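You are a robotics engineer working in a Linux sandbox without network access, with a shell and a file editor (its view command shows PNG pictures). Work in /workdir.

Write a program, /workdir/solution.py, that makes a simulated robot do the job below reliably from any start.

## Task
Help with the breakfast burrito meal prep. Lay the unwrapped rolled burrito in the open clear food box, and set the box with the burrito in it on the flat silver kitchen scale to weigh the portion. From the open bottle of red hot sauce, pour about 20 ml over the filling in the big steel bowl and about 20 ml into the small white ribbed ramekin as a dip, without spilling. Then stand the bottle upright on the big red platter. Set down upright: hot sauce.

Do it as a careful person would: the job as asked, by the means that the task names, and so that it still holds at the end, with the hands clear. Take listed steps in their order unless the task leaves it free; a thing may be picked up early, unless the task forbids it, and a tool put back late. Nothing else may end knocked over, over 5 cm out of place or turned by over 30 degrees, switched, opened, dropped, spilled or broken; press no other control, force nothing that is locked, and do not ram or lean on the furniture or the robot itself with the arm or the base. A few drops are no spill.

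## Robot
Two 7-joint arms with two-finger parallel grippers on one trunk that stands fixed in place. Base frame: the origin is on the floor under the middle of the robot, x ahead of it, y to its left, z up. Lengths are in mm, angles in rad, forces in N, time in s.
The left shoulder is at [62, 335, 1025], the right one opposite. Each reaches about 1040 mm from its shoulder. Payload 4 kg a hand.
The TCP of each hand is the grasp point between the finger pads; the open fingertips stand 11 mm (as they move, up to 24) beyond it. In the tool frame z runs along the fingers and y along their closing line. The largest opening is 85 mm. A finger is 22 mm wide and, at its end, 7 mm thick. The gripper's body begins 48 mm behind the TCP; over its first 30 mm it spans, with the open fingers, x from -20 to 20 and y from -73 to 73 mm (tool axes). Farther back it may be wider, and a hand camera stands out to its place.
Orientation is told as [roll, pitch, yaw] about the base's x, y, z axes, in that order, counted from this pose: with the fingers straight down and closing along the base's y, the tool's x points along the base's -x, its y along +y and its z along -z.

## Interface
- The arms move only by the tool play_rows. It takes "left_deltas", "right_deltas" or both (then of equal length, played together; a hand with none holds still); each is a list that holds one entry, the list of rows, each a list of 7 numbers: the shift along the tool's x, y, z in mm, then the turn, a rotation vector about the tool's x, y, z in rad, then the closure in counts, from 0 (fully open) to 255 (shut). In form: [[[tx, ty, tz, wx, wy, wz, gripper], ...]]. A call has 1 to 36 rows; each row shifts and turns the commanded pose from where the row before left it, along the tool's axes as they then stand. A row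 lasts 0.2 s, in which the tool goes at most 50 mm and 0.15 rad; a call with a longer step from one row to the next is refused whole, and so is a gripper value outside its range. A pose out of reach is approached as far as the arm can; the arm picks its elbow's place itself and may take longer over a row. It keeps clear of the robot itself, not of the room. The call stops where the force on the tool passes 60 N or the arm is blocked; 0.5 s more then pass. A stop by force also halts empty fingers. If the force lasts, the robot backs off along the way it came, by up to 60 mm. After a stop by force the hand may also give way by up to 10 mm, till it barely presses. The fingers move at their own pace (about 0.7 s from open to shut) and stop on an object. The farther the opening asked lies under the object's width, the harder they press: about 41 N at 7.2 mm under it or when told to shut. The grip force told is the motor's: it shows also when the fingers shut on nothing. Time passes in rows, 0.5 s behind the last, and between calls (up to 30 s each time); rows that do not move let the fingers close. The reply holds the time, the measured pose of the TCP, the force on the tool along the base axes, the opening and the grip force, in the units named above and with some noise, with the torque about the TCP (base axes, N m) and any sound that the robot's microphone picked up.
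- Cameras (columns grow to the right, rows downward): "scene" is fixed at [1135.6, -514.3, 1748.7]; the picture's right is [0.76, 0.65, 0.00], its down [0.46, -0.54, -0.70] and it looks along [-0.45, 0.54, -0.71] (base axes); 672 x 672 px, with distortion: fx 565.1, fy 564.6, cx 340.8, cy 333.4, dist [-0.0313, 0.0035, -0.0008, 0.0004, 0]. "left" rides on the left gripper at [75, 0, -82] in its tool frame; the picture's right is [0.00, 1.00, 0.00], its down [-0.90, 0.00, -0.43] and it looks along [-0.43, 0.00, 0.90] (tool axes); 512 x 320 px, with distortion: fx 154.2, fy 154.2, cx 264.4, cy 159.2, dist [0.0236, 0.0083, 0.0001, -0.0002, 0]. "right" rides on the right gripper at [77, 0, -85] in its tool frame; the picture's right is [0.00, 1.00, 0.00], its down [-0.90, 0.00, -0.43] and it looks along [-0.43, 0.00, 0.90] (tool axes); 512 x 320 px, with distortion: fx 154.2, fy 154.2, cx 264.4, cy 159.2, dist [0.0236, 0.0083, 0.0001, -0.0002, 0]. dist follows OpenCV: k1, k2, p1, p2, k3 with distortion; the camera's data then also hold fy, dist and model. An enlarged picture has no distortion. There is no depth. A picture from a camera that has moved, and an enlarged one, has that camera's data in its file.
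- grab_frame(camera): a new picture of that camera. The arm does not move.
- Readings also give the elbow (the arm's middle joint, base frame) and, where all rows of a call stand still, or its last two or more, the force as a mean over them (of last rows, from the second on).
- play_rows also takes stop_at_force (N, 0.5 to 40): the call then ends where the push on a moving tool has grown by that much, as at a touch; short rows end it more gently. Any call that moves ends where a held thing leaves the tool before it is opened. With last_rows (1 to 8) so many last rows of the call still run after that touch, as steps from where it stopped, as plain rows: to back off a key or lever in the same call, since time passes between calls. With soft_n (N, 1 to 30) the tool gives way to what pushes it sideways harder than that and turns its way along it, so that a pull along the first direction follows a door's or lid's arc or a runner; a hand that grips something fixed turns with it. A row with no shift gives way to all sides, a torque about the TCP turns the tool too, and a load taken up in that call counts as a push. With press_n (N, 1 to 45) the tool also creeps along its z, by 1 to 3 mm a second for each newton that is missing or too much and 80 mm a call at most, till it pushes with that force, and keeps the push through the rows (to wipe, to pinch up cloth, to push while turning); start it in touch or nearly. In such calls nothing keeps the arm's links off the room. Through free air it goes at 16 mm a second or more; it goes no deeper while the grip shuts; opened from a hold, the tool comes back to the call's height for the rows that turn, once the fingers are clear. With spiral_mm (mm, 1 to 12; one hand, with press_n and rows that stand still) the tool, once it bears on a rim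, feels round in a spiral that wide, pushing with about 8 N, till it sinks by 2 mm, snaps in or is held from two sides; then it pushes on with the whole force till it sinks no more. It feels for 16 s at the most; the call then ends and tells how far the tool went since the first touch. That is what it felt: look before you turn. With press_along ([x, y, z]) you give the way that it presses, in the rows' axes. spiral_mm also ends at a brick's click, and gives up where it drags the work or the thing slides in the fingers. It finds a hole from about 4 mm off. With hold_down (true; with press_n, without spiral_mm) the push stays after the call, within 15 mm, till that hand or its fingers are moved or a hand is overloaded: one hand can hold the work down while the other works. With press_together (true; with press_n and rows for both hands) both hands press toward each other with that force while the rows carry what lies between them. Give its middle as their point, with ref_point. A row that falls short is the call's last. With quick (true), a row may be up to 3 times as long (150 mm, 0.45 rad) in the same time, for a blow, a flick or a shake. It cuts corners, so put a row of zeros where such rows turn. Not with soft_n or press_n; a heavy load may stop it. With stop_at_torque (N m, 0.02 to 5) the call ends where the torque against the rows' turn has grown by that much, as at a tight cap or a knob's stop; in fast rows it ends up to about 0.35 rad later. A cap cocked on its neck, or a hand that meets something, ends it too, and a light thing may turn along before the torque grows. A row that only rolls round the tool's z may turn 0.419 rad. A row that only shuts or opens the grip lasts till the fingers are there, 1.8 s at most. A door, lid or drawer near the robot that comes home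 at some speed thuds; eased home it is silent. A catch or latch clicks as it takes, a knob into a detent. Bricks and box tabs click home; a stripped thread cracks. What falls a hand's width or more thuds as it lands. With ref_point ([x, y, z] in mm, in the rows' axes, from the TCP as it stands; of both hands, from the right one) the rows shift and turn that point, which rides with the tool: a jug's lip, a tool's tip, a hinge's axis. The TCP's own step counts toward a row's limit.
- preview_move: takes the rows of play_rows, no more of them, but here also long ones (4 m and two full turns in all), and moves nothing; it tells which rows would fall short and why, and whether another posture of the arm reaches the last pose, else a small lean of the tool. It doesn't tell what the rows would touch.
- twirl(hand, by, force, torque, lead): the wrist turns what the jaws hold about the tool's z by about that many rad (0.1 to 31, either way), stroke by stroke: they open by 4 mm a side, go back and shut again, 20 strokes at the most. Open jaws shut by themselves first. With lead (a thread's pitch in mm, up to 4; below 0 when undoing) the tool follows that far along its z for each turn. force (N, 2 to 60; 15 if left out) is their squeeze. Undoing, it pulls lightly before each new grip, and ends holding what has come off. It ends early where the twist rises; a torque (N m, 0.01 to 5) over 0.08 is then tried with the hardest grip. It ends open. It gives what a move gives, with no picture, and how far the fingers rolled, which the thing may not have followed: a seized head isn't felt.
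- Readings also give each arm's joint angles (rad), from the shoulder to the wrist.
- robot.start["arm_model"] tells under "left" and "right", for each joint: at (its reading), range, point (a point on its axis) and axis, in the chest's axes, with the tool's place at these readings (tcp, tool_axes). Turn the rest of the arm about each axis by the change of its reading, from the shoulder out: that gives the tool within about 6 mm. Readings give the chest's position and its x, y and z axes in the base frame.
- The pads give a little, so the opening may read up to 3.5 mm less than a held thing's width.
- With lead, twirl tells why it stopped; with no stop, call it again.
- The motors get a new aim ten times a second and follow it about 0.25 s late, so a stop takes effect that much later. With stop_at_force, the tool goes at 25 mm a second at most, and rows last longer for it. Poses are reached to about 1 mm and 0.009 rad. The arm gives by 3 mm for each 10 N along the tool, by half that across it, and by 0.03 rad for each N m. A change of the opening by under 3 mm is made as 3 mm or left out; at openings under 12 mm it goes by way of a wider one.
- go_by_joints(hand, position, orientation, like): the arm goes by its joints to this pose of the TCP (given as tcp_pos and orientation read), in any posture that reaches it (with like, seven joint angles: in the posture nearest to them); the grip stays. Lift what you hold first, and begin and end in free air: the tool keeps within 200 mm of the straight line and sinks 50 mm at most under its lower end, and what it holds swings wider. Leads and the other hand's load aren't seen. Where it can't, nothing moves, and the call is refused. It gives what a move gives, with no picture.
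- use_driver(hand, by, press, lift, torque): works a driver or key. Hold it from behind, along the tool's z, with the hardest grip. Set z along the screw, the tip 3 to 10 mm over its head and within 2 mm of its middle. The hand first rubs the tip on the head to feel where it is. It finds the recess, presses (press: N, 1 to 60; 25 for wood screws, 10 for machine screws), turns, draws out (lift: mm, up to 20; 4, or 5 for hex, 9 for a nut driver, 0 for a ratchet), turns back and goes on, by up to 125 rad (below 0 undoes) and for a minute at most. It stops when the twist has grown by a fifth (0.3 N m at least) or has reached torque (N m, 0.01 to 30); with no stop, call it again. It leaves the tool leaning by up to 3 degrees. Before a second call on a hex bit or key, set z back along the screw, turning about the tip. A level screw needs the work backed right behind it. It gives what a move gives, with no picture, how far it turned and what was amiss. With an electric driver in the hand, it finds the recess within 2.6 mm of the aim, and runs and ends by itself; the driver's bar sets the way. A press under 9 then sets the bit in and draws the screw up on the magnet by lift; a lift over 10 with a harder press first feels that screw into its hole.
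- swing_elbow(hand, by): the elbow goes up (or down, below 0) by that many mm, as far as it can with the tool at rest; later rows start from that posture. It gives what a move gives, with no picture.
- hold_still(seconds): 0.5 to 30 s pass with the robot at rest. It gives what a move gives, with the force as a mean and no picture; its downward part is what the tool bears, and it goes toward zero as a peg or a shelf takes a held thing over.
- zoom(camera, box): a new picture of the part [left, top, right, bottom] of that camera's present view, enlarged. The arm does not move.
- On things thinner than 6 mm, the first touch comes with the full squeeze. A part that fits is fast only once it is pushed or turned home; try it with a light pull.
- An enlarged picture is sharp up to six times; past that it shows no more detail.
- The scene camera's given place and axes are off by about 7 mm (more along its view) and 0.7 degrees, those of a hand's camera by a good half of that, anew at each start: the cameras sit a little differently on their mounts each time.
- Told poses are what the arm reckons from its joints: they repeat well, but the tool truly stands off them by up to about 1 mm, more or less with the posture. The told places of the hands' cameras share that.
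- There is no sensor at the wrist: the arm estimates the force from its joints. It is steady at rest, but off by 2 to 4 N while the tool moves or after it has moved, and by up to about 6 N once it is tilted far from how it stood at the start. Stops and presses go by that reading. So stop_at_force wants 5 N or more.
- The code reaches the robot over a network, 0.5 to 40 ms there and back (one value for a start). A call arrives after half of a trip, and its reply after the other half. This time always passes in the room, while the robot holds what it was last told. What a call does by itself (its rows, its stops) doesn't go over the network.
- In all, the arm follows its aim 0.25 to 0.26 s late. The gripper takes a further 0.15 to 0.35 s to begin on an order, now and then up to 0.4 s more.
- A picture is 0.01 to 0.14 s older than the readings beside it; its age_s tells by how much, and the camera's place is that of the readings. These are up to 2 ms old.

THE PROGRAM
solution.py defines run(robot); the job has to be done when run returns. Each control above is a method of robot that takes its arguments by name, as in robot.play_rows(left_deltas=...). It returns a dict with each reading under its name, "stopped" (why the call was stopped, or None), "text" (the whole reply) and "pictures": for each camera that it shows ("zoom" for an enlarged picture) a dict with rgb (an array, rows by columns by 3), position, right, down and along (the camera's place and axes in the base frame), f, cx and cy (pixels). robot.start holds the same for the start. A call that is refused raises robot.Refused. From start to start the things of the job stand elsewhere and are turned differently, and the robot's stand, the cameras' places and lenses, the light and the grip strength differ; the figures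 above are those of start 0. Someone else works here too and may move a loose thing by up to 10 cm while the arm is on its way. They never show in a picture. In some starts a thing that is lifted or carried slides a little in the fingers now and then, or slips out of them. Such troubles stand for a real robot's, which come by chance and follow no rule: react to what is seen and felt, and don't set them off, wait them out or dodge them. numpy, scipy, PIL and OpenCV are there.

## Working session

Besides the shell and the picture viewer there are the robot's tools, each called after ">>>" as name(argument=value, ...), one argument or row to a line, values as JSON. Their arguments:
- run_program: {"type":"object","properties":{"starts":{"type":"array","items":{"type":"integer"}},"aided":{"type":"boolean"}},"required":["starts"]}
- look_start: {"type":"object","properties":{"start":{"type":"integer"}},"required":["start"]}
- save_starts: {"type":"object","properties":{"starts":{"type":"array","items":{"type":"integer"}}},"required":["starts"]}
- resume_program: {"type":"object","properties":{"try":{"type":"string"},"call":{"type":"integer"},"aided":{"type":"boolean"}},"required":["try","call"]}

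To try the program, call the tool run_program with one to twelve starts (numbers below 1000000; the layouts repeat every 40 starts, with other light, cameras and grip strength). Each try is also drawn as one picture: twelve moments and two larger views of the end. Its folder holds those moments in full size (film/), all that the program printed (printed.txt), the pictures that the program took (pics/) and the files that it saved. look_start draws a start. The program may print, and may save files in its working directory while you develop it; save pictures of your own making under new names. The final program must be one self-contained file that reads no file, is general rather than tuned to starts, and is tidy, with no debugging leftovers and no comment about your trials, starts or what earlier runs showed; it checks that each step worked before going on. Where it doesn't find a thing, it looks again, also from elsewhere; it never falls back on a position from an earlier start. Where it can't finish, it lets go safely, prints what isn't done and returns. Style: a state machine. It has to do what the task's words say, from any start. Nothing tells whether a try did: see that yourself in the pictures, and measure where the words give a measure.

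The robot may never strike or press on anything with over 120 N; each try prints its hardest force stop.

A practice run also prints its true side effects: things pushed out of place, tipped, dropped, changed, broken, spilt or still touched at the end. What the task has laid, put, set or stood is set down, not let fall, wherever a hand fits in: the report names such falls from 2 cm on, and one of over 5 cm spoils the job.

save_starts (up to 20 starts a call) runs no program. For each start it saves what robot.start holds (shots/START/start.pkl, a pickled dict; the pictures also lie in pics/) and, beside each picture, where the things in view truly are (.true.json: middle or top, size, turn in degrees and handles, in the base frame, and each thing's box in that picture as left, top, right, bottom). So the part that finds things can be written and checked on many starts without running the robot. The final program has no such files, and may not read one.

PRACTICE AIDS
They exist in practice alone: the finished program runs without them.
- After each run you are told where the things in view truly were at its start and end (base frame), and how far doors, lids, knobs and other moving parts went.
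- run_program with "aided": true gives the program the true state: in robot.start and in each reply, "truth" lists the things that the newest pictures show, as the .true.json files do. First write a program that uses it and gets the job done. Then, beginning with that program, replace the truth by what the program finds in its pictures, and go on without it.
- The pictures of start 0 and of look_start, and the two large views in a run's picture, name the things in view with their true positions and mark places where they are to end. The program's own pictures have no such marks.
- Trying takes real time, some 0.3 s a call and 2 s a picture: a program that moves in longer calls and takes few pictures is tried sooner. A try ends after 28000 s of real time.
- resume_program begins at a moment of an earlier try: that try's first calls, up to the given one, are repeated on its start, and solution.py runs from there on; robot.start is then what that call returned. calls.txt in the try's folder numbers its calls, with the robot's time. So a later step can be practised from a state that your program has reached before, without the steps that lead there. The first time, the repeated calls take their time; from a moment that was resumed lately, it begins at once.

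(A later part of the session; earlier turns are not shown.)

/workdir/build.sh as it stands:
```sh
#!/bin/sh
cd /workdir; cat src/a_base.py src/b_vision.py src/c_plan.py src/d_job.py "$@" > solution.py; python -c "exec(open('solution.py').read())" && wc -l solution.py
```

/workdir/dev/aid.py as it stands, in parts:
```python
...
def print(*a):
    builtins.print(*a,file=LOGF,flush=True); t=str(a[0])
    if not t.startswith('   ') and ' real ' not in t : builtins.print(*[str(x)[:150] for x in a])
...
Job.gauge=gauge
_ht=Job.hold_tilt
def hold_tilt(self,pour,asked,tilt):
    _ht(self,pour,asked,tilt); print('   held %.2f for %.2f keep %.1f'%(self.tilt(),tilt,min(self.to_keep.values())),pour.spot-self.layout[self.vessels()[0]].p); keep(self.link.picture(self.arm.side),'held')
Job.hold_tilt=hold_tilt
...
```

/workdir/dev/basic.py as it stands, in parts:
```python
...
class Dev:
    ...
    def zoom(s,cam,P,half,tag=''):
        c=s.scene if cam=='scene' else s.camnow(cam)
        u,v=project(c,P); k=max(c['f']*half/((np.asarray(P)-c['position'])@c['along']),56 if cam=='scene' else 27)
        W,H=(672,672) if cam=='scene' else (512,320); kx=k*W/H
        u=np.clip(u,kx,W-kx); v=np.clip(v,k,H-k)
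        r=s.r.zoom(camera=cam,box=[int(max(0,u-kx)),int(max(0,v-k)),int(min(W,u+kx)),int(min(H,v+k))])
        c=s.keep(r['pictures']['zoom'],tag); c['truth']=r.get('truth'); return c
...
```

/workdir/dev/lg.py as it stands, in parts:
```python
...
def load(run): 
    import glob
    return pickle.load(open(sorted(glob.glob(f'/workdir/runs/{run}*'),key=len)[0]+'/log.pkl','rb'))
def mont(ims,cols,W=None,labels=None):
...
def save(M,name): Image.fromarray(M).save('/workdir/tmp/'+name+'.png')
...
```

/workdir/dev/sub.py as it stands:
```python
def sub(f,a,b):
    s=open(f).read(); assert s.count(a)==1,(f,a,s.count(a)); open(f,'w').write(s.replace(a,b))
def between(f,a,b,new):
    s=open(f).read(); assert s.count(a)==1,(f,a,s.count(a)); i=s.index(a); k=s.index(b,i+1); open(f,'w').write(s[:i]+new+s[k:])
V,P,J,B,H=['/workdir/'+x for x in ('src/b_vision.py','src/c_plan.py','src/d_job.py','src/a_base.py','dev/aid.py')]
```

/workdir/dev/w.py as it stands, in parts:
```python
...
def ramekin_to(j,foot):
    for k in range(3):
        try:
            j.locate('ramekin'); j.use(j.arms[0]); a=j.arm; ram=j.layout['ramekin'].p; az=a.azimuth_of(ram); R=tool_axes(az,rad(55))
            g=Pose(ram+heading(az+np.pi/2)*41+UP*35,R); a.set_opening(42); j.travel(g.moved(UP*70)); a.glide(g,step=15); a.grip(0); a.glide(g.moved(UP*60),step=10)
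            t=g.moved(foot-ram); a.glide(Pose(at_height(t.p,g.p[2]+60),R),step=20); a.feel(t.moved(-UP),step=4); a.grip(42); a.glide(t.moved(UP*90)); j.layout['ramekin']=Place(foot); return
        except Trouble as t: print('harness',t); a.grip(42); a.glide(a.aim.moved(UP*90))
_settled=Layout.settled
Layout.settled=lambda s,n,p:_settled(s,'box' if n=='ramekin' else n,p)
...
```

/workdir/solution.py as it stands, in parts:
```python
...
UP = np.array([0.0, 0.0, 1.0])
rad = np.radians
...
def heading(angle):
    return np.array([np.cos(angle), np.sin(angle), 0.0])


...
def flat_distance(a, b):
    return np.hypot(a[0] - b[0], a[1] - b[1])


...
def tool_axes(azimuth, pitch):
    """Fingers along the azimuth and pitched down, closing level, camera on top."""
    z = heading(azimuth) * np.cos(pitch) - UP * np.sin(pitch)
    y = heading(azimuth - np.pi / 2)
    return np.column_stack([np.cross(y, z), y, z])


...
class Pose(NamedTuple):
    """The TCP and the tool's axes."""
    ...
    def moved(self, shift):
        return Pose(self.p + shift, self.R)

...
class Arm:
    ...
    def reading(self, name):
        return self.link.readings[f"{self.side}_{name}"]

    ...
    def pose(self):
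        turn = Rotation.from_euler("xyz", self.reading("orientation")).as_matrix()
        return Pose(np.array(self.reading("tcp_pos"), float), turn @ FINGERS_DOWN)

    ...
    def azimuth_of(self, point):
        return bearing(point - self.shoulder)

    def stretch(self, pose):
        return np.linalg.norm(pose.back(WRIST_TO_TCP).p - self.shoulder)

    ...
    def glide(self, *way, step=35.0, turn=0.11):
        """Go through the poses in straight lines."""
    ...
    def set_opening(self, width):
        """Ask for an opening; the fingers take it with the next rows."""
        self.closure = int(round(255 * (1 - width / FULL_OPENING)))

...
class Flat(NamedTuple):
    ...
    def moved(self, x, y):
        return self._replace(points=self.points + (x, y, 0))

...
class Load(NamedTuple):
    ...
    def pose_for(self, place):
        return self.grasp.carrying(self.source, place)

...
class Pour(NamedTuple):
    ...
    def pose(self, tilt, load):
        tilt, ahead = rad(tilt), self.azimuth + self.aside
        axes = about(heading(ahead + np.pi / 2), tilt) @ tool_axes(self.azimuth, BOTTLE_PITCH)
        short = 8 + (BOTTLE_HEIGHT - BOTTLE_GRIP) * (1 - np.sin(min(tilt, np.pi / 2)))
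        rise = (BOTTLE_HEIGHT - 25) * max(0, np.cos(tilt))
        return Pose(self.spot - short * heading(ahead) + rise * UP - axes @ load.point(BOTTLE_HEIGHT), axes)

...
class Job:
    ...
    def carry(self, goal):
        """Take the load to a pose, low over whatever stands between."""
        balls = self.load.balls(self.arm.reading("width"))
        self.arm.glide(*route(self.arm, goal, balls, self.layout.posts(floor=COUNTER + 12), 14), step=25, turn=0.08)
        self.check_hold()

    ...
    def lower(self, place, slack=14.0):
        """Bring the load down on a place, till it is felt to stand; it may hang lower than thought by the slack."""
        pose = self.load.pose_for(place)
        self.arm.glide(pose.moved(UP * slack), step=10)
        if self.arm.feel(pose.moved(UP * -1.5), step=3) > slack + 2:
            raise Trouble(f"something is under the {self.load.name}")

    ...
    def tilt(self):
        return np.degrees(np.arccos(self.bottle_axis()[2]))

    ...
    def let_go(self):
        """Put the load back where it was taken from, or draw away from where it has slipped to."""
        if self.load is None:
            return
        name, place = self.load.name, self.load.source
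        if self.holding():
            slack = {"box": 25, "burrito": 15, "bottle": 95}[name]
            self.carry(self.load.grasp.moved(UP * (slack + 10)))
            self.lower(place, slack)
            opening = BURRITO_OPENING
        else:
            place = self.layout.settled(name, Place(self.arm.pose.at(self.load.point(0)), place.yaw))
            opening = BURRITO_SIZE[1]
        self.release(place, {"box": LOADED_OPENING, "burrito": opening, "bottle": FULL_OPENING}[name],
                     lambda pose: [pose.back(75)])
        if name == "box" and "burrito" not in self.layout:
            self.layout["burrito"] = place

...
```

>>> run_program(
  starts=[1000,1041,1083,1124,1165,1207,1255,1302,1334,1383,1433,1479],
)

```text
start 1000: the program ran to its end; ended at 337 s after 195 calls; force stops 0; side effects: none; picture: runs/026_start1000/film.png
truly, at the start (base frame, mm): rolled burrito middle [716.0, 72.0, 932.0]; food box top [925.0, 377.0, 914.0], turned -73.0 degrees; food box middle [925.0, 377.0, 940.0], turned -73.0 degrees; kitchen scale pan top [598.0, 310.0, 928.0], turned -90.0 degrees; hot sauce bottle middle [721.0, -271.0, 1001.0], turned -163.0 degrees; steel mixing bowl middle [954.0, -157.0, 963.0], turned 180.0 degrees; ramekin middle [878.0, 170.0, 933.0], turned -174.0 degrees; red platter top [614.0, -19.0, 914.0], turned 180.0 degrees; kitchen scale tare button middle [494.0, 255.0, 929.0], slid to -0.0 (shut 0.0, open 2.0); lid middle [550.0, -280.0, 919.0], turned 180.0 degrees; kitchen scale middle [580.0, 310.0, 919.0], turned -90.0 degrees; red platter middle [614.0, 1.0, 922.0], turned 180.0 degrees
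truly, at the end (base frame, mm): rolled burrito middle [601.0, 315.0, 947.0]; food box top [596.0, 310.0, 932.0], turned 0.0 degrees; food box middle [596.0, 310.0, 958.0], turned 0.0 degrees; kitchen scale pan top [598.0, 310.0, 928.0], turned -90.0 degrees; hot sauce bottle middle [614.0, -5.0, 1005.0], turned -147.0 degrees; steel mixing bowl middle [954.0, -157.0, 963.0], turned 180.0 degrees; ramekin middle [878.0, 170.0, 933.0], turned -174.0 degrees; red platter top [614.0, -19.0, 914.0], turned 180.0 degrees
truly, parts that move: kitchen scale tare button slides from 0 (shut) to 2 (open) mm: -0 at the start, -0 to -0 on the way, -0 at the end; carton flap turns from 48 (shut) to -35 (open) degrees: 0 at the start, 0 to 0 on the way, 0 at the end
Poured about 20 ml into the bowl; 46 ml are left.
Poured about 19 ml into the ramekin; 24 ml are left.
The job is done.

start 1041: the program ran to its end; ended at 326 s after 196 calls; force stops 0; side effects: none; picture: runs/026_start1041/film.png
truly, at the start (base frame, mm): rolled burrito middle [716.0, 122.0, 932.0]; food box top [987.0, 320.0, 914.0], turned 3.0 degrees; food box middle [987.0, 320.0, 940.0], turned 3.0 degrees; kitchen scale pan top [598.0, 360.0, 928.0], turned -90.0 degrees; hot sauce bottle middle [657.0, -224.0, 1001.0], turned 126.0 degrees; steel mixing bowl middle [954.0, -107.0, 963.0], turned 180.0 degrees; ramekin middle [875.0, 168.0, 933.0], turned 5.0 degrees; red platter top [614.0, 31.0, 914.0], turned 180.0 degrees; kitchen scale tare button middle [494.0, 305.0, 929.0], slid to -0.0 (shut 0.0, open 2.0); lid middle [550.0, -230.0, 919.0], turned 180.0 degrees; red platter middle [614.0, 51.0, 922.0], turned 180.0 degrees; kitchen scale middle [580.0, 360.0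, 919.0], turned -90.0 degrees
truly, at the end (base frame, mm): rolled burrito middle [610.0, 366.0, 947.0]; food box top [602.0, 360.0, 932.0], turned 0.0 degrees; food box middle [602.0, 360.0, 958.0], turned 0.0 degrees; kitchen scale pan top [598.0, 360.0, 928.0], turned -90.0 degrees; hot sauce bottle middle [619.0, 50.0, 1005.0], turned 153.0 degrees; steel mixing bowl middle [954.0, -107.0, 963.0], turned 180.0 degrees; ramekin middle [875.0, 168.0, 933.0], turned 5.0 degrees; red platter top [614.0, 31.0, 914.0], turned 180.0 degrees
truly, parts that move: kitchen scale tare button slides from 0 (shut) to 2 (open) mm: -0 at the start, -0 to -0 on the way, -0 at the end; island right drawer slides from 0 (shut) to 360 (open) mm: 0 at the start, 0 to 0 on the way, 0 at the end
Poured about 20 ml into the bowl; 58 ml are left.
Poured about 21 ml into the ramekin; 37 ml are left.
The job is done.

start 1083: the program ran to its end; ended at 333 s after 205 calls; force stops 0; side effects: none; picture: runs/026_start1083/film.png
truly, at the start (base frame, mm): rolled burrito middle [766.0, 72.0, 932.0]; food box top [833.0, 313.0, 914.0], turned -106.0 degrees; food box middle [833.0, 313.0, 940.0], turned -106.0 degrees; kitchen scale pan top [648.0, 310.0, 928.0], turned -90.0 degrees; hot sauce bottle middle [699.0, -268.0, 1001.0], turned 141.0 degrees; steel mixing bowl middle [1004.0, -157.0, 963.0], turned 180.0 degrees; ramekin middle [930.0, 100.0, 933.0], turned 180.0 degrees; red platter top [664.0, -19.0, 914.0], turned 180.0 degrees; kitchen scale tare button middle [544.0, 255.0, 929.0], slid to -0.0 (shut 0.0, open 2.0); lid middle [600.0, -280.0, 919.0], turned 180.0 degrees
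truly, at the end (base frame, mm): rolled burrito middle [653.0, 320.0, 947.0]; food box top [648.0, 313.0, 932.0], turned 1.0 degrees; food box middle [648.0, 313.0, 958.0], turned 1.0 degrees; kitchen scale pan top [648.0, 310.0, 928.0], turned -90.0 degrees; hot sauce bottle middle [664.0, 2.0, 1005.0], turned 164.0 degrees; steel mixing bowl middle [1004.0, -157.0, 963.0], turned 180.0 degrees; ramekin middle [930.0, 100.0, 933.0], turned 180.0 degrees; red platter top [664.0, -19.0, 914.0], turned 180.0 degrees
truly, parts that move: kitchen scale tare button slides from 0 (shut) to 2 (open) mm: -0 at the start, -0 to -0 on the way, -0 at the end; island right drawer slides from 0 (shut) to 360 (open) mm: 0 at the start, 0 to 0 on the way, 0 at the end
TAKE_BOX: the hand met something on the way to the box
Poured about 19 ml into the bowl; 58 ml are left.
Poured about 19 ml into the ramekin; 38 ml are left.
The job is done.

start 1124: the program ran to its end; ended at 348 s after 215 calls; force stops 0; side effects: none; picture: runs/026_start1124/film.png
truly, at the start (base frame, mm): rolled burrito middle [766.0, 72.0, 932.0]; food box top [870.0, 358.0, 914.0], turned 134.0 degrees; food box middle [870.0, 358.0, 940.0], turned 134.0 degrees; kitchen scale pan top [648.0, 310.0, 928.0], turned -90.0 degrees; hot sauce bottle middle [681.0, -251.0, 1001.0], turned -140.0 degrees; steel mixing bowl middle [1004.0, -157.0, 963.0], turned 180.0 degrees; ramekin middle [934.0, 77.0, 933.0], turned 108.0 degrees; red platter top [664.0, -19.0, 914.0], turned 180.0 degrees; kitchen scale tare button middle [544.0, 255.0, 929.0], slid to -0.0 (shut 0.0, open 2.0); lid middle [600.0, -280.0, 919.0], turned 180.0 degrees; red platter middle [664.0, 1.0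, 922.0], turned 180.0 degrees; kitchen scale middle [630.0, 310.0, 919.0], turned -90.0 degrees
truly, at the end (base frame, mm): rolled burrito middle [659.0, 316.0, 947.0]; food box top [648.0, 311.0, 932.0], turned -179.0 degrees; food box middle [648.0, 311.0, 958.0], turned -179.0 degrees; kitchen scale pan top [648.0, 310.0, 928.0], turned -90.0 degrees; hot sauce bottle middle [667.0, -2.0, 1005.0], turned -133.0 degrees; steel mixing bowl middle [1004.0, -157.0, 963.0], turned 180.0 degrees; ramekin middle [934.0, 77.0, 933.0], turned 108.0 degrees; red platter top [664.0, -19.0, 914.0], turned 180.0 degrees
truly, parts that move: kitchen scale tare button slides from 0 (shut) to 2 (open) mm: -0 at the start, -0 to -0 on the way, -0 at the end; island right drawer slides from 0 (shut) to 360 (open) mm: 0 at the start, 0 to 0 on the way, 0 at the end
WEIGH_BOX: the left arm stopped: stopped in row 8 (left hand): the held thing left the tool; the commanded pose is now the measured one
Poured about 19 ml into the bowl; 54 ml are left.
Poured about 19 ml into the ramekin; 36 ml are left.
The job is done.

start 1165: the program ran to its end; ended at 386 s after 216 calls; force stops 0; side effects: none; picture: runs/026_start1165/film.png
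truly, at the start (base frame, mm): rolled burrito middle [716.0, 72.0, 932.0]; food box top [878.0, 443.0, 914.0], turned -21.0 degrees; food box middle [878.0, 443.0, 940.0], turned -21.0 degrees; kitchen scale pan top [598.0, 310.0, 928.0], turned -90.0 degrees; hot sauce bottle middle [681.0, -311.0, 1001.0], turned 55.0 degrees; steel mixing bowl middle [954.0, -157.0, 963.0], turned 180.0 degrees; ramekin middle [970.0, 276.0, 933.0], turned 45.0 degrees; red platter top [614.0, -19.0, 914.0], turned 180.0 degrees; kitchen scale tare button middle [494.0, 255.0, 929.0], slid to -0.0 (shut 0.0, open 2.0); red platter middle [614.0, 1.0, 922.0], turned 180.0 degrees; lid middle [550.0, -280.0, 919.0], turned 180.0 degrees; kitchen scale middle [580.0, 310.0, 919.0], turned -90.0 degrees
truly, at the end (base frame, mm): rolled burrito middle [606.0, 316.0, 947.0]; food box top [598.0, 309.0, 932.0], turned 0.0 degrees; food box middle [598.0, 309.0, 958.0], turned 0.0 degrees; kitchen scale pan top [598.0, 310.0, 928.0], turned -90.0 degrees; hot sauce bottle middle [613.0, -1.0, 1005.0], turned 74.0 degrees; steel mixing bowl middle [954.0, -157.0, 963.0], turned 180.0 degrees; ramekin middle [970.0, 276.0, 933.0], turned 45.0 degrees; red platter top [614.0, -19.0, 914.0], turned 180.0 degrees
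truly, parts that move: kitchen scale tare button slides from 0 (shut) to 2 (open) mm: -0 at the start, -0 to -0 on the way, -0 at the end; island right drawer slides from 0 (shut) to 360 (open) mm: 0 at the start, 0 to 0 on the way, 0 at the end; island middle top drawer slides from 0 (shut) to 360 (open) mm: 0 at the start, 0 to 0 on the way, 0 at the end
Poured about 19 ml into the bowl; 41 ml are left.
POUR: the bottle has slid in the fingers
Poured about 20 ml into the ramekin; 21 ml are left.
The job is done.

start 1207: the program ran to its end; ended at 326 s after 199 calls; force stops 0; side effects: none; picture: runs/026_start1207/film.png
truly, at the start (base frame, mm): rolled burrito middle [716.0, 122.0, 932.0]; food box top [854.0, 441.0, 914.0], turned -91.0 degrees; food box middle [854.0, 441.0, 940.0], turned -91.0 degrees; kitchen scale pan top [598.0, 360.0, 928.0], turned -90.0 degrees; hot sauce bottle middle [681.0, -254.0, 1001.0], turned 168.0 degrees; steel mixing bowl middle [954.0, -107.0, 963.0], turned 180.0 degrees; ramekin middle [872.0, 182.0, 933.0], turned -76.0 degrees; red platter top [614.0, 31.0, 914.0], turned 180.0 degrees; kitchen scale tare button middle [494.0, 305.0, 929.0], slid to -0.0 (shut 0.0, open 2.0); lid middle [550.0, -230.0, 919.0], turned 180.0 degrees; red platter middle [614.0, 51.0, 922.0], turned 180.0 degrees; kitchen scale middle [580.0, 360.0, 919.0], turned -90.0 degrees
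truly, at the end (base frame, mm): rolled burrito middle [603.0, 368.0, 947.0]; food box top [599.0, 361.0, 932.0], turned -1.0 degrees; food box middle [599.0, 361.0, 958.0], turned -1.0 degrees; kitchen scale pan top [598.0, 360.0, 928.0], turned -90.0 degrees; hot sauce bottle middle [616.0, 53.0, 1005.0], turned -165.0 degrees; steel mixing bowl middle [954.0, -107.0, 963.0], turned 180.0 degrees; ramekin middle [872.0, 182.0, 933.0], turned -76.0 degrees; red platter top [614.0, 31.0, 914.0], turned 180.0 degrees
truly, parts that move: kitchen scale tare button slides from 0 (shut) to 2 (open) mm: -0 at the start, -0 to -0 on the way, -0 at the end
Poured about 19 ml into the bowl; 48 ml are left.
Poured about 18 ml into the ramekin; 28 ml are left.
The job is done.

start 1255: the program ran to its end; ended at 504 s after 266 calls; force stops 0; side effects: none; picture: runs/026_start1255/film.png
truly, at the start (base frame, mm): rolled burrito middle [716.0, 172.0, 932.0]; food box top [882.0, 530.0, 914.0], turned -48.0 degrees; food box middle [882.0, 530.0, 940.0], turned -48.0 degrees; kitchen scale pan top [598.0, 410.0, 928.0], turned -90.0 degrees; hot sauce bottle middle [717.0, -212.0, 1001.0], turned -85.0 degrees; steel mixing bowl middle [954.0, -56.0, 963.0], turned 180.0 degrees; ramekin middle [873.0, 377.0, 933.0], turned 92.0 degrees; red platter top [614.0, 81.0, 914.0], turned 180.0 degrees; lid middle [550.0, -180.0, 919.0], turned -180.0 degrees; kitchen scale tare button middle [494.0, 355.0, 929.0], slid to -0.0 (shut 0.0, open 2.0); red platter middle [614.0, 101.0, 922.0], turned 180.0 degrees
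truly, at the end (base frame, mm): rolled burrito middle [599.0, 417.0, 947.0]; food box top [596.0, 411.0, 932.0], turned 1.0 degrees; food box middle [596.0, 411.0, 958.0], turned 1.0 degrees; kitchen scale pan top [598.0, 410.0, 928.0], turned -90.0 degrees; hot sauce bottle middle [613.0, 103.0, 1005.0], turned -87.0 degrees; steel mixing bowl middle [954.0, -56.0, 963.0], turned 180.0 degrees; ramekin middle [873.0, 377.0, 933.0], turned 92.0 degrees; red platter top [614.0, 81.0, 914.0], turned -180.0 degrees
truly, parts that move: kitchen scale tare button slides from 0 (shut) to 2 (open) mm: -0 at the start, -0 to -0 on the way, -0 at the end
TAKE_BOTTLE: the bottle has slid in the fingers
RECOVER: the left arm stopped: stopped in row 5 (left hand): the held thing left the tool; the commanded pose is now the measured one
Poured about 17 ml into the bowl; 46 ml are left.
POUR: the bottle has slid in the fingers
TAKE_BOTTLE: the bottle has slid in the fingers
Poured about 20 ml into the ramekin; 27 ml are left.
The job is done.

start 1302: the program ran to its end; ended at 374 s after 222 calls; force stops 0; side effects: none; picture: runs/026_start1302/film.png
truly, at the start (base frame, mm): rolled burrito middle [716.0, 22.0, 932.0]; food box top [940.0, 364.0, 914.0], turned -107.0 degrees; food box middle [940.0, 364.0, 940.0], turned -107.0 degrees; kitchen scale pan top [598.0, 260.0, 928.0], turned -90.0 degrees; hot sauce bottle middle [608.0, -367.0, 1001.0], turned -16.0 degrees; steel mixing bowl middle [954.0, -207.0, 963.0], turned 180.0 degrees; ramekin middle [939.0, 139.0, 933.0], turned -151.0 degrees; red platter top [614.0, -69.0, 914.0], turned 180.0 degrees; kitchen scale tare button middle [494.0, 205.0, 929.0], slid to -0.0 (shut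 0.0, open 2.0); kitchen scale middle [580.0, 260.0, 919.0], turned -90.0 degrees; red platter middle [614.0, -49.0, 922.0], turned 180.0 degrees; lid middle [550.0, -330.0, 919.0], turned 180.0 degrees
truly, at the end (base frame, mm): rolled burrito middle [600.0, 267.0, 947.0]; food box top [596.0, 260.0, 932.0], turned 0.0 degrees; food box middle [596.0, 260.0, 958.0], turned 0.0 degrees; kitchen scale pan top [598.0, 260.0, 928.0], turned -90.0 degrees; hot sauce bottle middle [615.0, -51.0, 1005.0], turned 11.0 degrees; steel mixing bowl middle [954.0, -207.0, 963.0], turned 180.0 degrees; ramekin middle [939.0, 139.0, 933.0], turned -151.0 degrees; red platter top [614.0, -69.0, 914.0], turned 180.0 degrees
truly, parts that move: kitchen scale tare button slides from 0 (shut) to 2 (open) mm: -0 at the start, -0 to -0 on the way, -0 at the end
Poured about 18 ml into the bowl; 54 ml are left.
Poured about 21 ml into the ramekin; 33 ml are left.
STAND_BOTTLE: the bottle has slid in the fingers
The job is done.

start 1334: the program ran to its end; ended at 354 s after 198 calls; force stops 0; side effects: none; picture: runs/026_start1334/film.png
truly, at the start (base frame, mm): rolled burrito middle [561.0, 451.0, 932.0]; food box top [482.0, 821.0, 914.0], turned -67.0 degrees; food box middle [482.0, 821.0, 940.0], turned -67.0 degrees; kitchen scale pan top [310.0, 536.0, 928.0], turned -45.0 degrees; hot sauce bottle middle [767.0, 132.0, 1001.0], turned 23.0 degrees; steel mixing bowl middle [891.0, 458.0, 963.0], turned -135.0 degrees; ramekin middle [700.0, 762.0, 933.0], turned 122.0 degrees; red platter top [554.0, 315.0, 914.0], turned -135.0 degrees; kitchen scale tare button middle [275.0, 424.0, 929.0], slid to -0.0 (shut 0.0, open 2.0);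 kitchen scale middle [297.0, 523.0, 919.0], turned -45.0 degrees; red platter middle [540.0, 329.0, 922.0], turned -135.0 degrees; lid middle [693.0, 85.0, 919.0], turned -135.0 degrees
truly, at the end (base frame, mm): rolled burrito middle [309.0, 539.0, 947.0]; food box top [309.0, 531.0, 932.0], turned -134.0 degrees; food box middle [309.0, 531.0, 958.0], turned -134.0 degrees; kitchen scale pan top [310.0, 536.0, 928.0], turned -45.0 degrees; hot sauce bottle middle [538.0, 326.0, 1005.0], turned 94.0 degrees; steel mixing bowl middle [891.0, 458.0, 963.0], turned -135.0 degrees; ramekin middle [700.0, 762.0, 933.0], turned 122.0 degrees; red platter top [554.0, 315.0, 914.0], turned -135.0 degrees; kitchen scale middle [297.0, 523.0, 919.0], turned -45.0 degrees; kitchen scale tare button middle [275.0, 424.0, 929.0], slid to -0.0 (shut 0.0, open 2.0)
truly, parts that move: kitchen scale tare button slides from 0 (shut) to 2 (open) mm: -0 at the start, -0 to -0 on the way, -0 at the end
Poured about 18 ml into the bowl; 64 ml are left.
Poured about 23 ml into the ramekin; 41 ml are left.
The job is done.

start 1383: the program ran to its end; ended at 339 s after 203 calls; force stops 0; side effects: none; picture: runs/026_start1383/film.png
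truly, at the start (base frame, mm): rolled burrito middle [716.0, 122.0, 932.0]; food box top [951.0, 298.0, 914.0], turned 46.0 degrees; food box middle [951.0, 298.0, 940.0], turned 46.0 degrees; kitchen scale pan top [598.0, 360.0, 928.0], turned -90.0 degrees; hot sauce bottle middle [620.0, -244.0, 1001.0], turned 127.0 degrees; steel mixing bowl middle [954.0, -107.0, 963.0], turned 180.0 degrees; ramekin middle [880.0, 150.0, 933.0], turned 180.0 degrees; red platter top [614.0, 31.0, 914.0], turned 180.0 degrees; kitchen scale tare button middle [494.0, 305.0, 929.0], slid to -0.0 (shut 0.0, open 2.0); lid middle [550.0, -230.0, 919.0], turned 180.0 degrees; kitchen scale middle [580.0, 360.0, 919.0], turned -90.0 degrees; red platter middle [614.0, 51.0, 922.0], turned 180.0 degrees
truly, at the end (base frame, mm): rolled burrito middle [599.0, 366.0, 947.0]; food box top [595.0, 360.0, 932.0], turned 179.0 degrees; food box middle [595.0, 360.0, 958.0], turned 179.0 degrees; kitchen scale pan top [598.0, 360.0, 928.0], turned -90.0 degrees; hot sauce bottle middle [618.0, 48.0, 1005.0], turned 149.0 degrees; steel mixing bowl middle [954.0, -107.0, 963.0], turned 180.0 degrees; ramekin middle [880.0, 150.0, 933.0], turned 180.0 degrees; red platter top [614.0, 31.0, 914.0], turned 180.0 degrees
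truly, parts that move: kitchen scale tare button slides from 0 (shut) to 2 (open) mm: -0 at the start, -0 to -0 on the way, -0 at the end
Poured about 18 ml into the bowl; 59 ml are left.
Poured about 20 ml into the ramekin; 36 ml are left.
The job is done.

start 1433: the program ran to its end; ended at 398 s after 202 calls; force stops 0; side effects: none; picture: runs/026_start1433/film.png
truly, at the start (base frame, mm): rolled burrito middle [557.0, -455.0, 932.0]; food box top [957.0, -312.0, 914.0], turned -54.0 degrees; food box middle [957.0, -312.0, 940.0], turned -54.0 degrees; kitchen scale pan top [642.0, -204.0, 928.0], turned -135.0 degrees; hot sauce bottle middle [267.0, -711.0, 1001.0], turned 133.0 degrees; steel mixing bowl middle [564.0, -785.0, 963.0], turned 135.0 degrees; ramekin middle [890.0, -554.0, 933.0], turned -8.0 degrees; red platter top [421.0, -448.0, 914.0], turned 135.0 degrees; red platter middle [435.0, -433.0, 922.0], turned 135.0 degrees; kitchen scale tare button middle [530.0, -169.0, 929.0], slid to -0.0 (shut 0.0, open 2.0); lid middle [191.0, -587.0, 919.0], turned 135.0 degrees; kitchen scale middle [629.0, -191.0, 919.0], turned -135.0 degrees
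truly, at the end (base frame, mm): rolled burrito middle [645.0, -200.0, 947.0]; food box top [641.0, -200.0, 932.0], turned -45.0 degrees; food box middle [641.0, -200.0, 958.0], turned -45.0 degrees; kitchen scale pan top [642.0, -204.0, 928.0], turned -135.0 degrees; hot sauce bottle middle [438.0, -430.0, 1005.0], turned 60.0 degrees; steel mixing bowl middle [564.0, -785.0, 963.0], turned 135.0 degrees; ramekin middle [890.0, -554.0, 933.0], turned -8.0 degrees; red platter top [421.0, -448.0, 914.0], turned 135.0 degrees; serving spoon middle [521.0, -769.0, 1000.0], turned -21.0 degrees; lid middle [191.0, -587.0, 919.0], turned 135.0 degrees; wrapped burrito middle [140.0, -791.0, 953.0]; wrapped burrito middle [165.0, -782.0, 924.0]; wrapped burrito middle [114.0, -799.0, 926.0]; freezer bag middle [83.0, -797.0, 926.0]; red platter middle [435.0, -433.0, 922.0], turned 135.0 degrees
truly, parts that move: kitchen scale tare button slides from 0 (shut) to 2 (open) mm: -0 at the start, -0 to -0 on the way, -0 at the end; island right drawer slides from 0 (shut) to 360 (open) mm: 0 at the start, 0 to 0 on the way, 0 at the end; carton flap turns from 48 (shut) to -35 (open) degrees: 0 at the start, 0 to 0 on the way, 0 at the end
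Poured about 23 ml into the bowl; 50 ml are left.
Poured about 19 ml into the ramekin; 31 ml are left.
The job is done.

start 1479: the program ran to its end; ended at 348 s after 191 calls; force stops 0; side effects: none; picture: runs/026_start1479/film.png
truly, at the start (base frame, mm): rolled burrito middle [593.0, -420.0, 932.0]; food box top [912.0, -225.0, 914.0], turned 146.0 degrees; food box middle [912.0, -225.0, 940.0], turned 146.0 degrees; kitchen scale pan top [677.0, -168.0, 928.0], turned -135.0 degrees; hot sauce bottle middle [305.0, -622.0, 1001.0], turned 132.0 degrees; steel mixing bowl middle [599.0, -750.0, 963.0], turned 135.0 degrees; ramekin middle [912.0, -489.0, 933.0], turned 94.0 degrees; red platter top [456.0, -412.0, 914.0], turned 135.0 degrees; kitchen scale tare button middle [565.0, -134.0, 929.0], slid to -0.0 (shut 0.0, open 2.0); red platter middle [470.0, -398.0, 922.0], turned 135.0 degrees; lid middle [226.0, -552.0, 919.0], turned 135.0 degrees; kitchen scale middle [665.0, -156.0, 919.0], turned -135.0 degrees
truly, at the end (base frame, mm): rolled burrito middle [683.0, -161.0, 947.0]; food box top [677.0, -165.0, 932.0], turned 135.0 degrees; food box middle [677.0, -165.0, 958.0], turned 135.0 degrees; kitchen scale pan top [677.0, -168.0, 928.0], turned -135.0 degrees; hot sauce bottle middle [470.0, -394.0, 1005.0], turned 43.0 degrees; steel mixing bowl middle [599.0, -750.0, 963.0], turned 135.0 degrees; ramekin middle [912.0, -489.0, 933.0], turned 94.0 degrees; red platter top [456.0, -412.0, 914.0], turned 135.0 degrees; wrapped burrito middle [175.0, -756.0, 953.0]; wrapped burrito middle [201.0, -747.0, 924.0]; serving spoon middle [555.0, -734.0, 999.0], turned -21.0 degrees; lid middle [226.0, -552.0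, 919.0], turned 135.0 degrees; wrapped burrito middle [149.0, -764.0, 926.0]; freezer bag middle [118.0, -761.0, 927.0]; cling film sheet middle [332.0, -964.0, 910.0], its own corners [[554.0, -925.0, 910.0], [371.0, -741.0, 910.0], [109.0, -1003.0, 910.0], [293.0, -1186.0, 910.0]], 100% lying open; red platter middle [470.0, -398.0, 922.0], turned 135.0 degrees
truly, parts that move: kitchen scale tare button slides from 0 (shut) to 2 (open) mm: -0 at the start, -0 to -0 on the way, -0 at the end; island right drawer slides from 0 (shut) to 360 (open) mm: 0 at the start, 0 to 0 on the way, 0 at the end; carton flap turns from 48 (shut) to -35 (open) degrees: 0 at the start, 0 to 0 on the way, 0 at the end
Poured about 20 ml into the bowl; 44 ml are left.
Poured about 19 ml into the ramekin; 21 ml are left.
The job is done.
```

```bash
cd /workdir/dev; ls ../runs/026_start1000/film; cat > ends.py <<'E'
from lg import *
import glob,os
ims=[];lab=[]
for r in sorted(glob.glob('/workdir/runs/%s*'%sys.argv[1])):
    a=np.array(Image.open(sorted(glob.glob(r+'/film/*.png'))[int(sys.argv[2])]).convert('RGB')); ims.append(a); lab.append(os.path.basename(r))
save(mont(ims,4,400,lab),'m')
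E
python ends.py 026 11
```

```text
00_0s.png
01_21s.png
02_58s.png
03_77s.png
04_99s.png
05_119s.png
06_137s.png
07_164s.png
08_201s.png
09_248s.png
10_286s.png
11_337s.png
```

View /workdir/tmp/m.png

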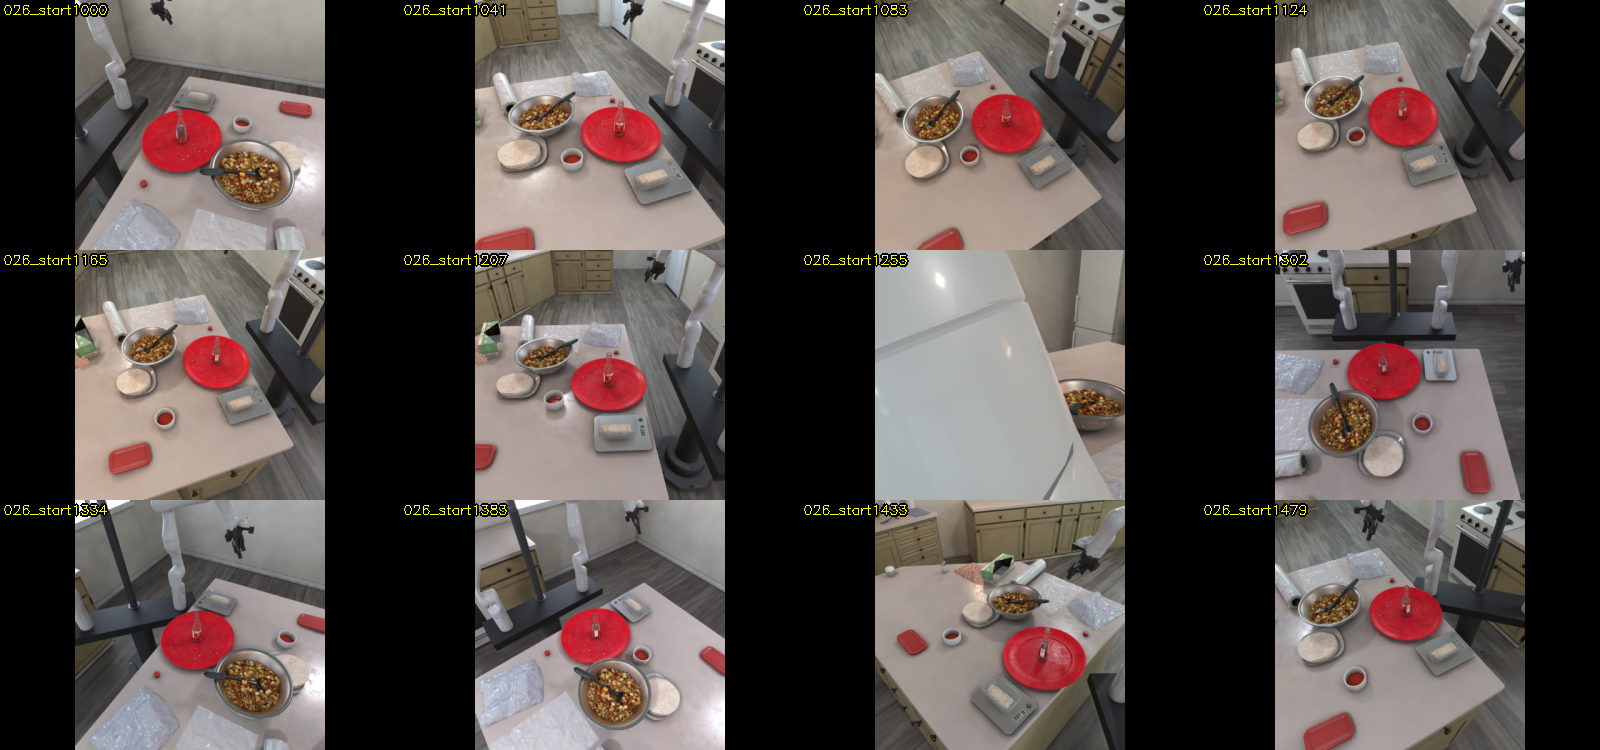

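View /workdir/runs/026_start1255/film.png

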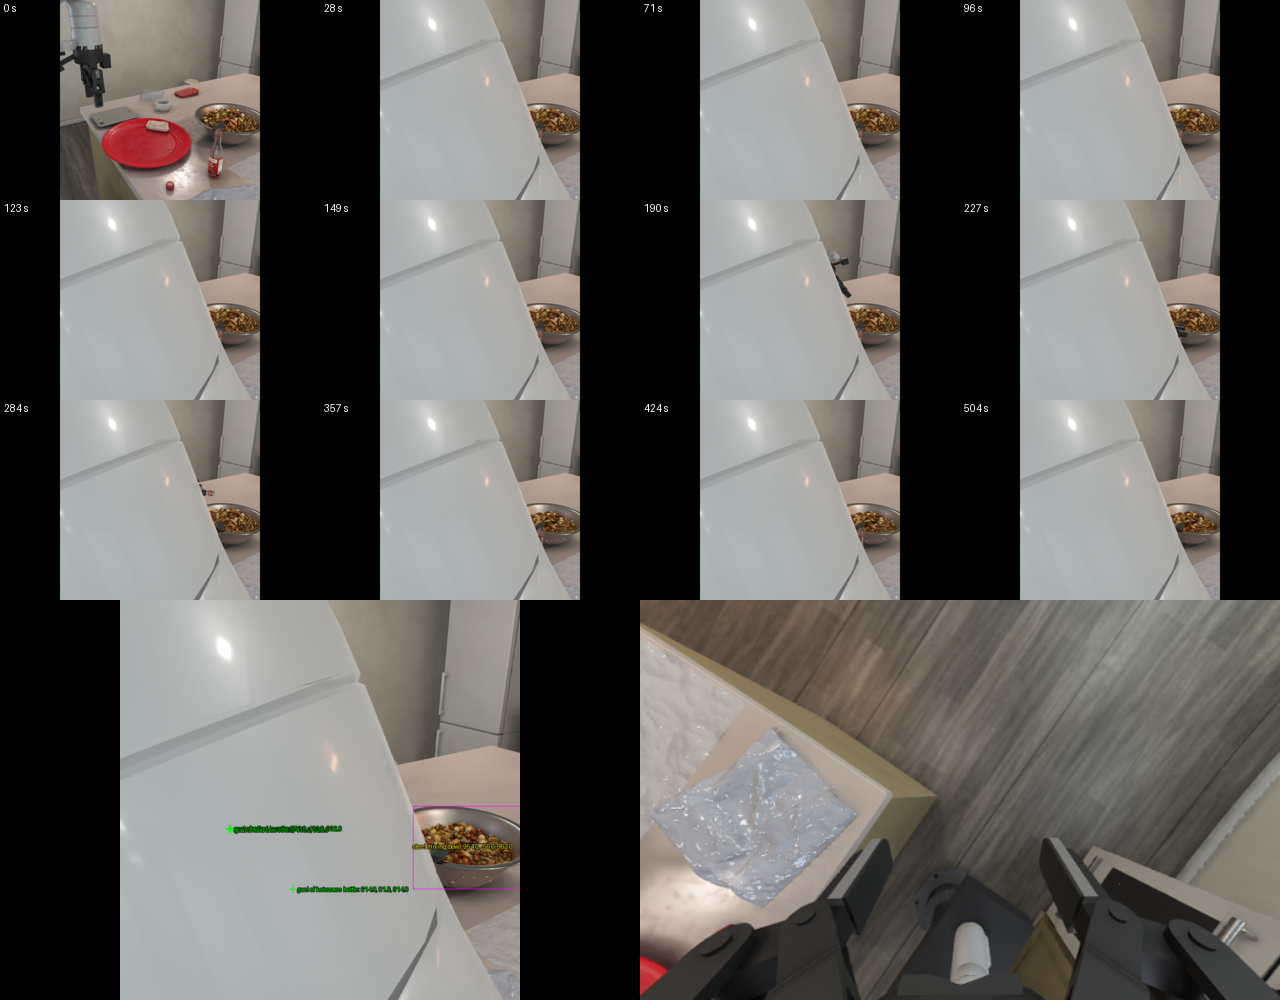

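```bash
cd /workdir/runs/026_start1255; python - <<'E'
import json,glob,sys
sys.path.insert(0,'/workdir/dev')
from lg import *
print(json.load(open('pics/000_scene.json')))
T={int(l.split()[0]):l.split()[1] for l in open('calls.txt') if l.split()[0].isdigit()}
F=sorted(glob.glob('pics/*zoom.png')); print([(f[5:8],T.get(int(f[5:8]))) for f in F])
E
sed -n 95,135p calls.txt | tr '\n' ';'
```

```text
{'position': [237.6, -644.6, 1443.4], 'right': [0.8478, -0.5304, 0.0], 'down': [-0.193, -0.3084, -0.9315], 'along': [0.494, 0.7897, -0.3638], 'f': 737.3, 'cx': 340.8, 'cy': 333.4, 'fy': 736.7, 'dist': [-0.0313, 0.0035, -0.0008, 0.0004, 0], 'model': 'radial', 'age_s': 0.083}
[('010', '24.3'), ('016', '61.5'), ('020', '64.9'), ('024', '73.2'), ('027', '78.6'), ('031', '90.6'), ('045', '108.7'), ('048', '114.4'), ('052', '122.9'), ('055', '128.7'), ('064', '141.7'), ('075', '162.6'), ('076', '165.5'), ('084', '183.2'), ('087', '186.8'), ('088', '186.8'), ('092', '190.6'), ('099', '211.1'), ('105', '220.1'), ('108', '224.2'), ('112', '233.0'), ('115', '239.5'), ('120', '246.6'), ('122', '249.1'), ('128', '264.4'), ('140', '282.6'), ('143', '283.8'), ('146', '286.0'), ('151', '287.5'), ('153', '288.3'), ('159', '290.5'), ('162', '294.4'), ('163', '294.4'), ('166', '299.0'), ('168', '310.6'), ('171', '316.0'), ('173', '321.7'), ('175', '328.2'), ('177', '337.6'), ('179', '347.1'), ('181', '352.1'), ('183', '358.7'), ('185', '358.9'), ('187', '362.9'), ('189', '370.0'), ('191', '371.5'), ('192', '377.5'), ('201', '396.7'), ('205', '405.2'), ('216', '425.2'), ('219', '431.7'), ('223', '442.4'), ('226', '444.9'), ('231', '448.3'), ('240', '457.8'), ('243', '468.1'), ('247', '480.4'), ('250', '488.7'), ('255', '491.7'), ('259', '495.2'), ('260', '495.2'), ('264', '499.2'), ('266', '503.9'),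 ('268', None), ('270', None), ('272', None), ('273', None), ('279', None), ('283', None), ('288', None), ('291', None), ('294', None), ('297', None), ('300', None), ('301', None)]
95 197.7 s play_rows;96 202.9 s go_by_joints;97 204.4 s play_rows;98 204.5 s zoom;99 211.1 s play_rows;100 211.1 s zoom;101 212.8 s play_rows;102 215.5 s play_rows;103 217.8 s play_rows;104 220.1 s play_rows;105 220.1 s zoom;106 221.5 s play_rows;107 223.1 s play_rows;108 224.2 s play_rows;109 227.4 s play_rows;110 229.2 s play_rows;111 231.4 s play_rows;112 233.0 s play_rows;113 238.1 s go_by_joints;114 239.5 s play_rows;115 239.5 s zoom;116 239.6 s preview_move;117 243.6 s play_rows;118 243.6 s zoom;119 243.9 s preview_move;120 246.6 s play_rows;121 246.6 s zoom;122 249.1 s play_rows;123 254.7 s go_by_joints;124 256.2 s play_rows;125 256.2 s zoom;126 262.0 s play_rows;127 262.0 s zoom;128 264.4 s play_rows;129 267.1 s play_rows;130 269.0 s play_rows;131 270.5 s play_rows;132 270.5 s zoom;133 270.9 s preview_move;134 278.0 s play_rows;135 278.0 s zoom;
```

```bash
cd /workdir/runs/026_start1255; python - <<'E'
import json,glob,sys
sys.path.insert(0,'/workdir/dev')
from lg import *
K=['112','115','120','122','128','140','143','146','151','153','270','272','273','288','291','300']
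ims=[np.array(Image.open('pics/%s_zoom.png'%k).convert('RGB')) for k in K]
save(mont(ims,4,360,['%s z%.0f'%(k,json.load(open('pics/%s_zoom.json'%k))['position'][2]) for k in K]),'m')
E
head -3 calls.txt
```

```text
1 0.1 s grab_frame
2 0.1 s grab_frame
3 1.7 s grab_frame
```

View /workdir/tmp/m.png

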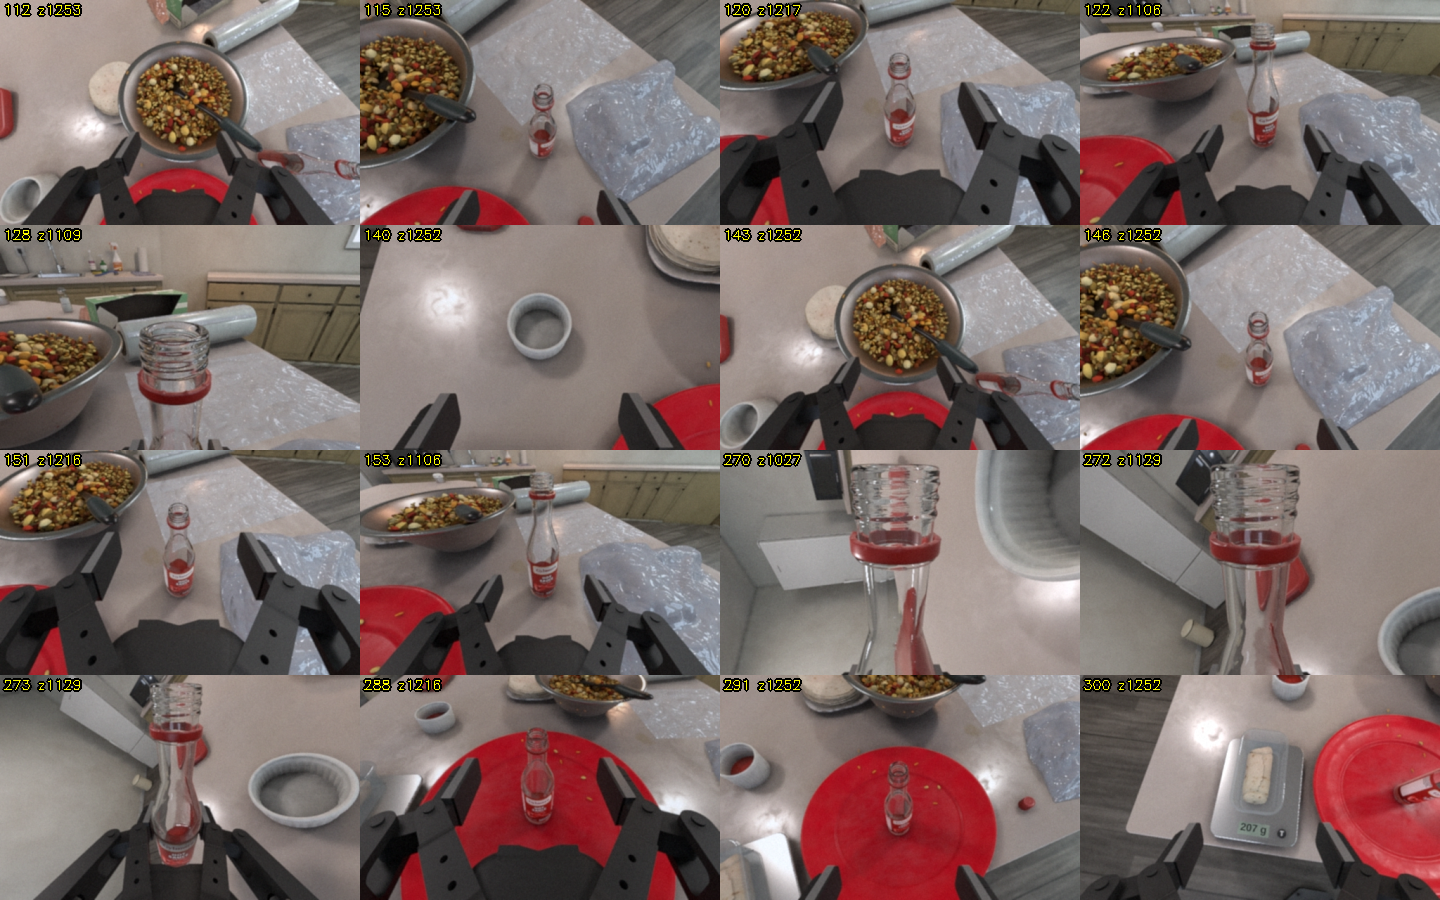

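```bash
cd /workdir/dev; cp ../solution.py ../v/good_026.py; python - <<'E'
from sub import *
sub(J,'''        pose = self.load.pose_for(place)
        self.arm.glide(pose.moved(UP * slack), step=10)
''','''        pose = self.load.pose_for(place)
        if self.arm.aim.p[2] > pose.p[2] + slack:
            self.arm.glide(pose.moved(UP * slack), step=10)
''')
sub(J,'''            slack = {"box": 25, "burrito": 15, "bottle": 95}[name]
            self.carry(self.load.grasp.moved(UP * (slack + 10)))
''','''            by_the_neck = name == "bottle" and self.arm.reading("width") < 40
            slack = 95 if by_the_neck else {"box": 25, "burrito": 15, "bottle": 35}[name]
            if flat_distance(self.arm.aim.p, self.load.grasp.p) > 5:
                self.carry(self.load.grasp.moved(UP * (slack + 10)))
''')
sub(H,'''    _ht(self,pour,asked,tilt); print(''','''    SEQ[:]=[(asked,self.tilt())]; _ht(self,pour,asked,tilt); print('   creep',' '.join('%.2f>%.2f'%(a-tilt,b-tilt) for a,b in SEQ),'end %.2f'%(self.tilt()-tilt)); print(''')
sub(H,'''_ht=Job.hold_tilt
''','''_ht=Job.hold_tilt; SEQ=[]; _tip=Job.tip
def tip(self,pour,*t):
    _tip(self,pour,*t); SEQ.append((t[-1],self.tilt()))
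Job.tip=tip
''')
sub('/workdir/dev/w.py','''az=a.azimuth_of(ram); R=tool_axes(az,rad(55))
            g=Pose(ram+heading(az+np.pi/2)*41+UP*35,R);''','''az=a.azimuth_of(ram)
            for pt in (55,48,42,36,30,25):
                R=tool_axes(az,rad(pt)); g=Pose(ram+heading(az+np.pi/2)*41+UP*35,R)
                if a.stretch(g.moved(UP*90))<715: break
            a.set_opening(42);''')
E
cd ..; ./build.sh dev/aid.py dev/w.py
```

```text
1690 solution.py
```

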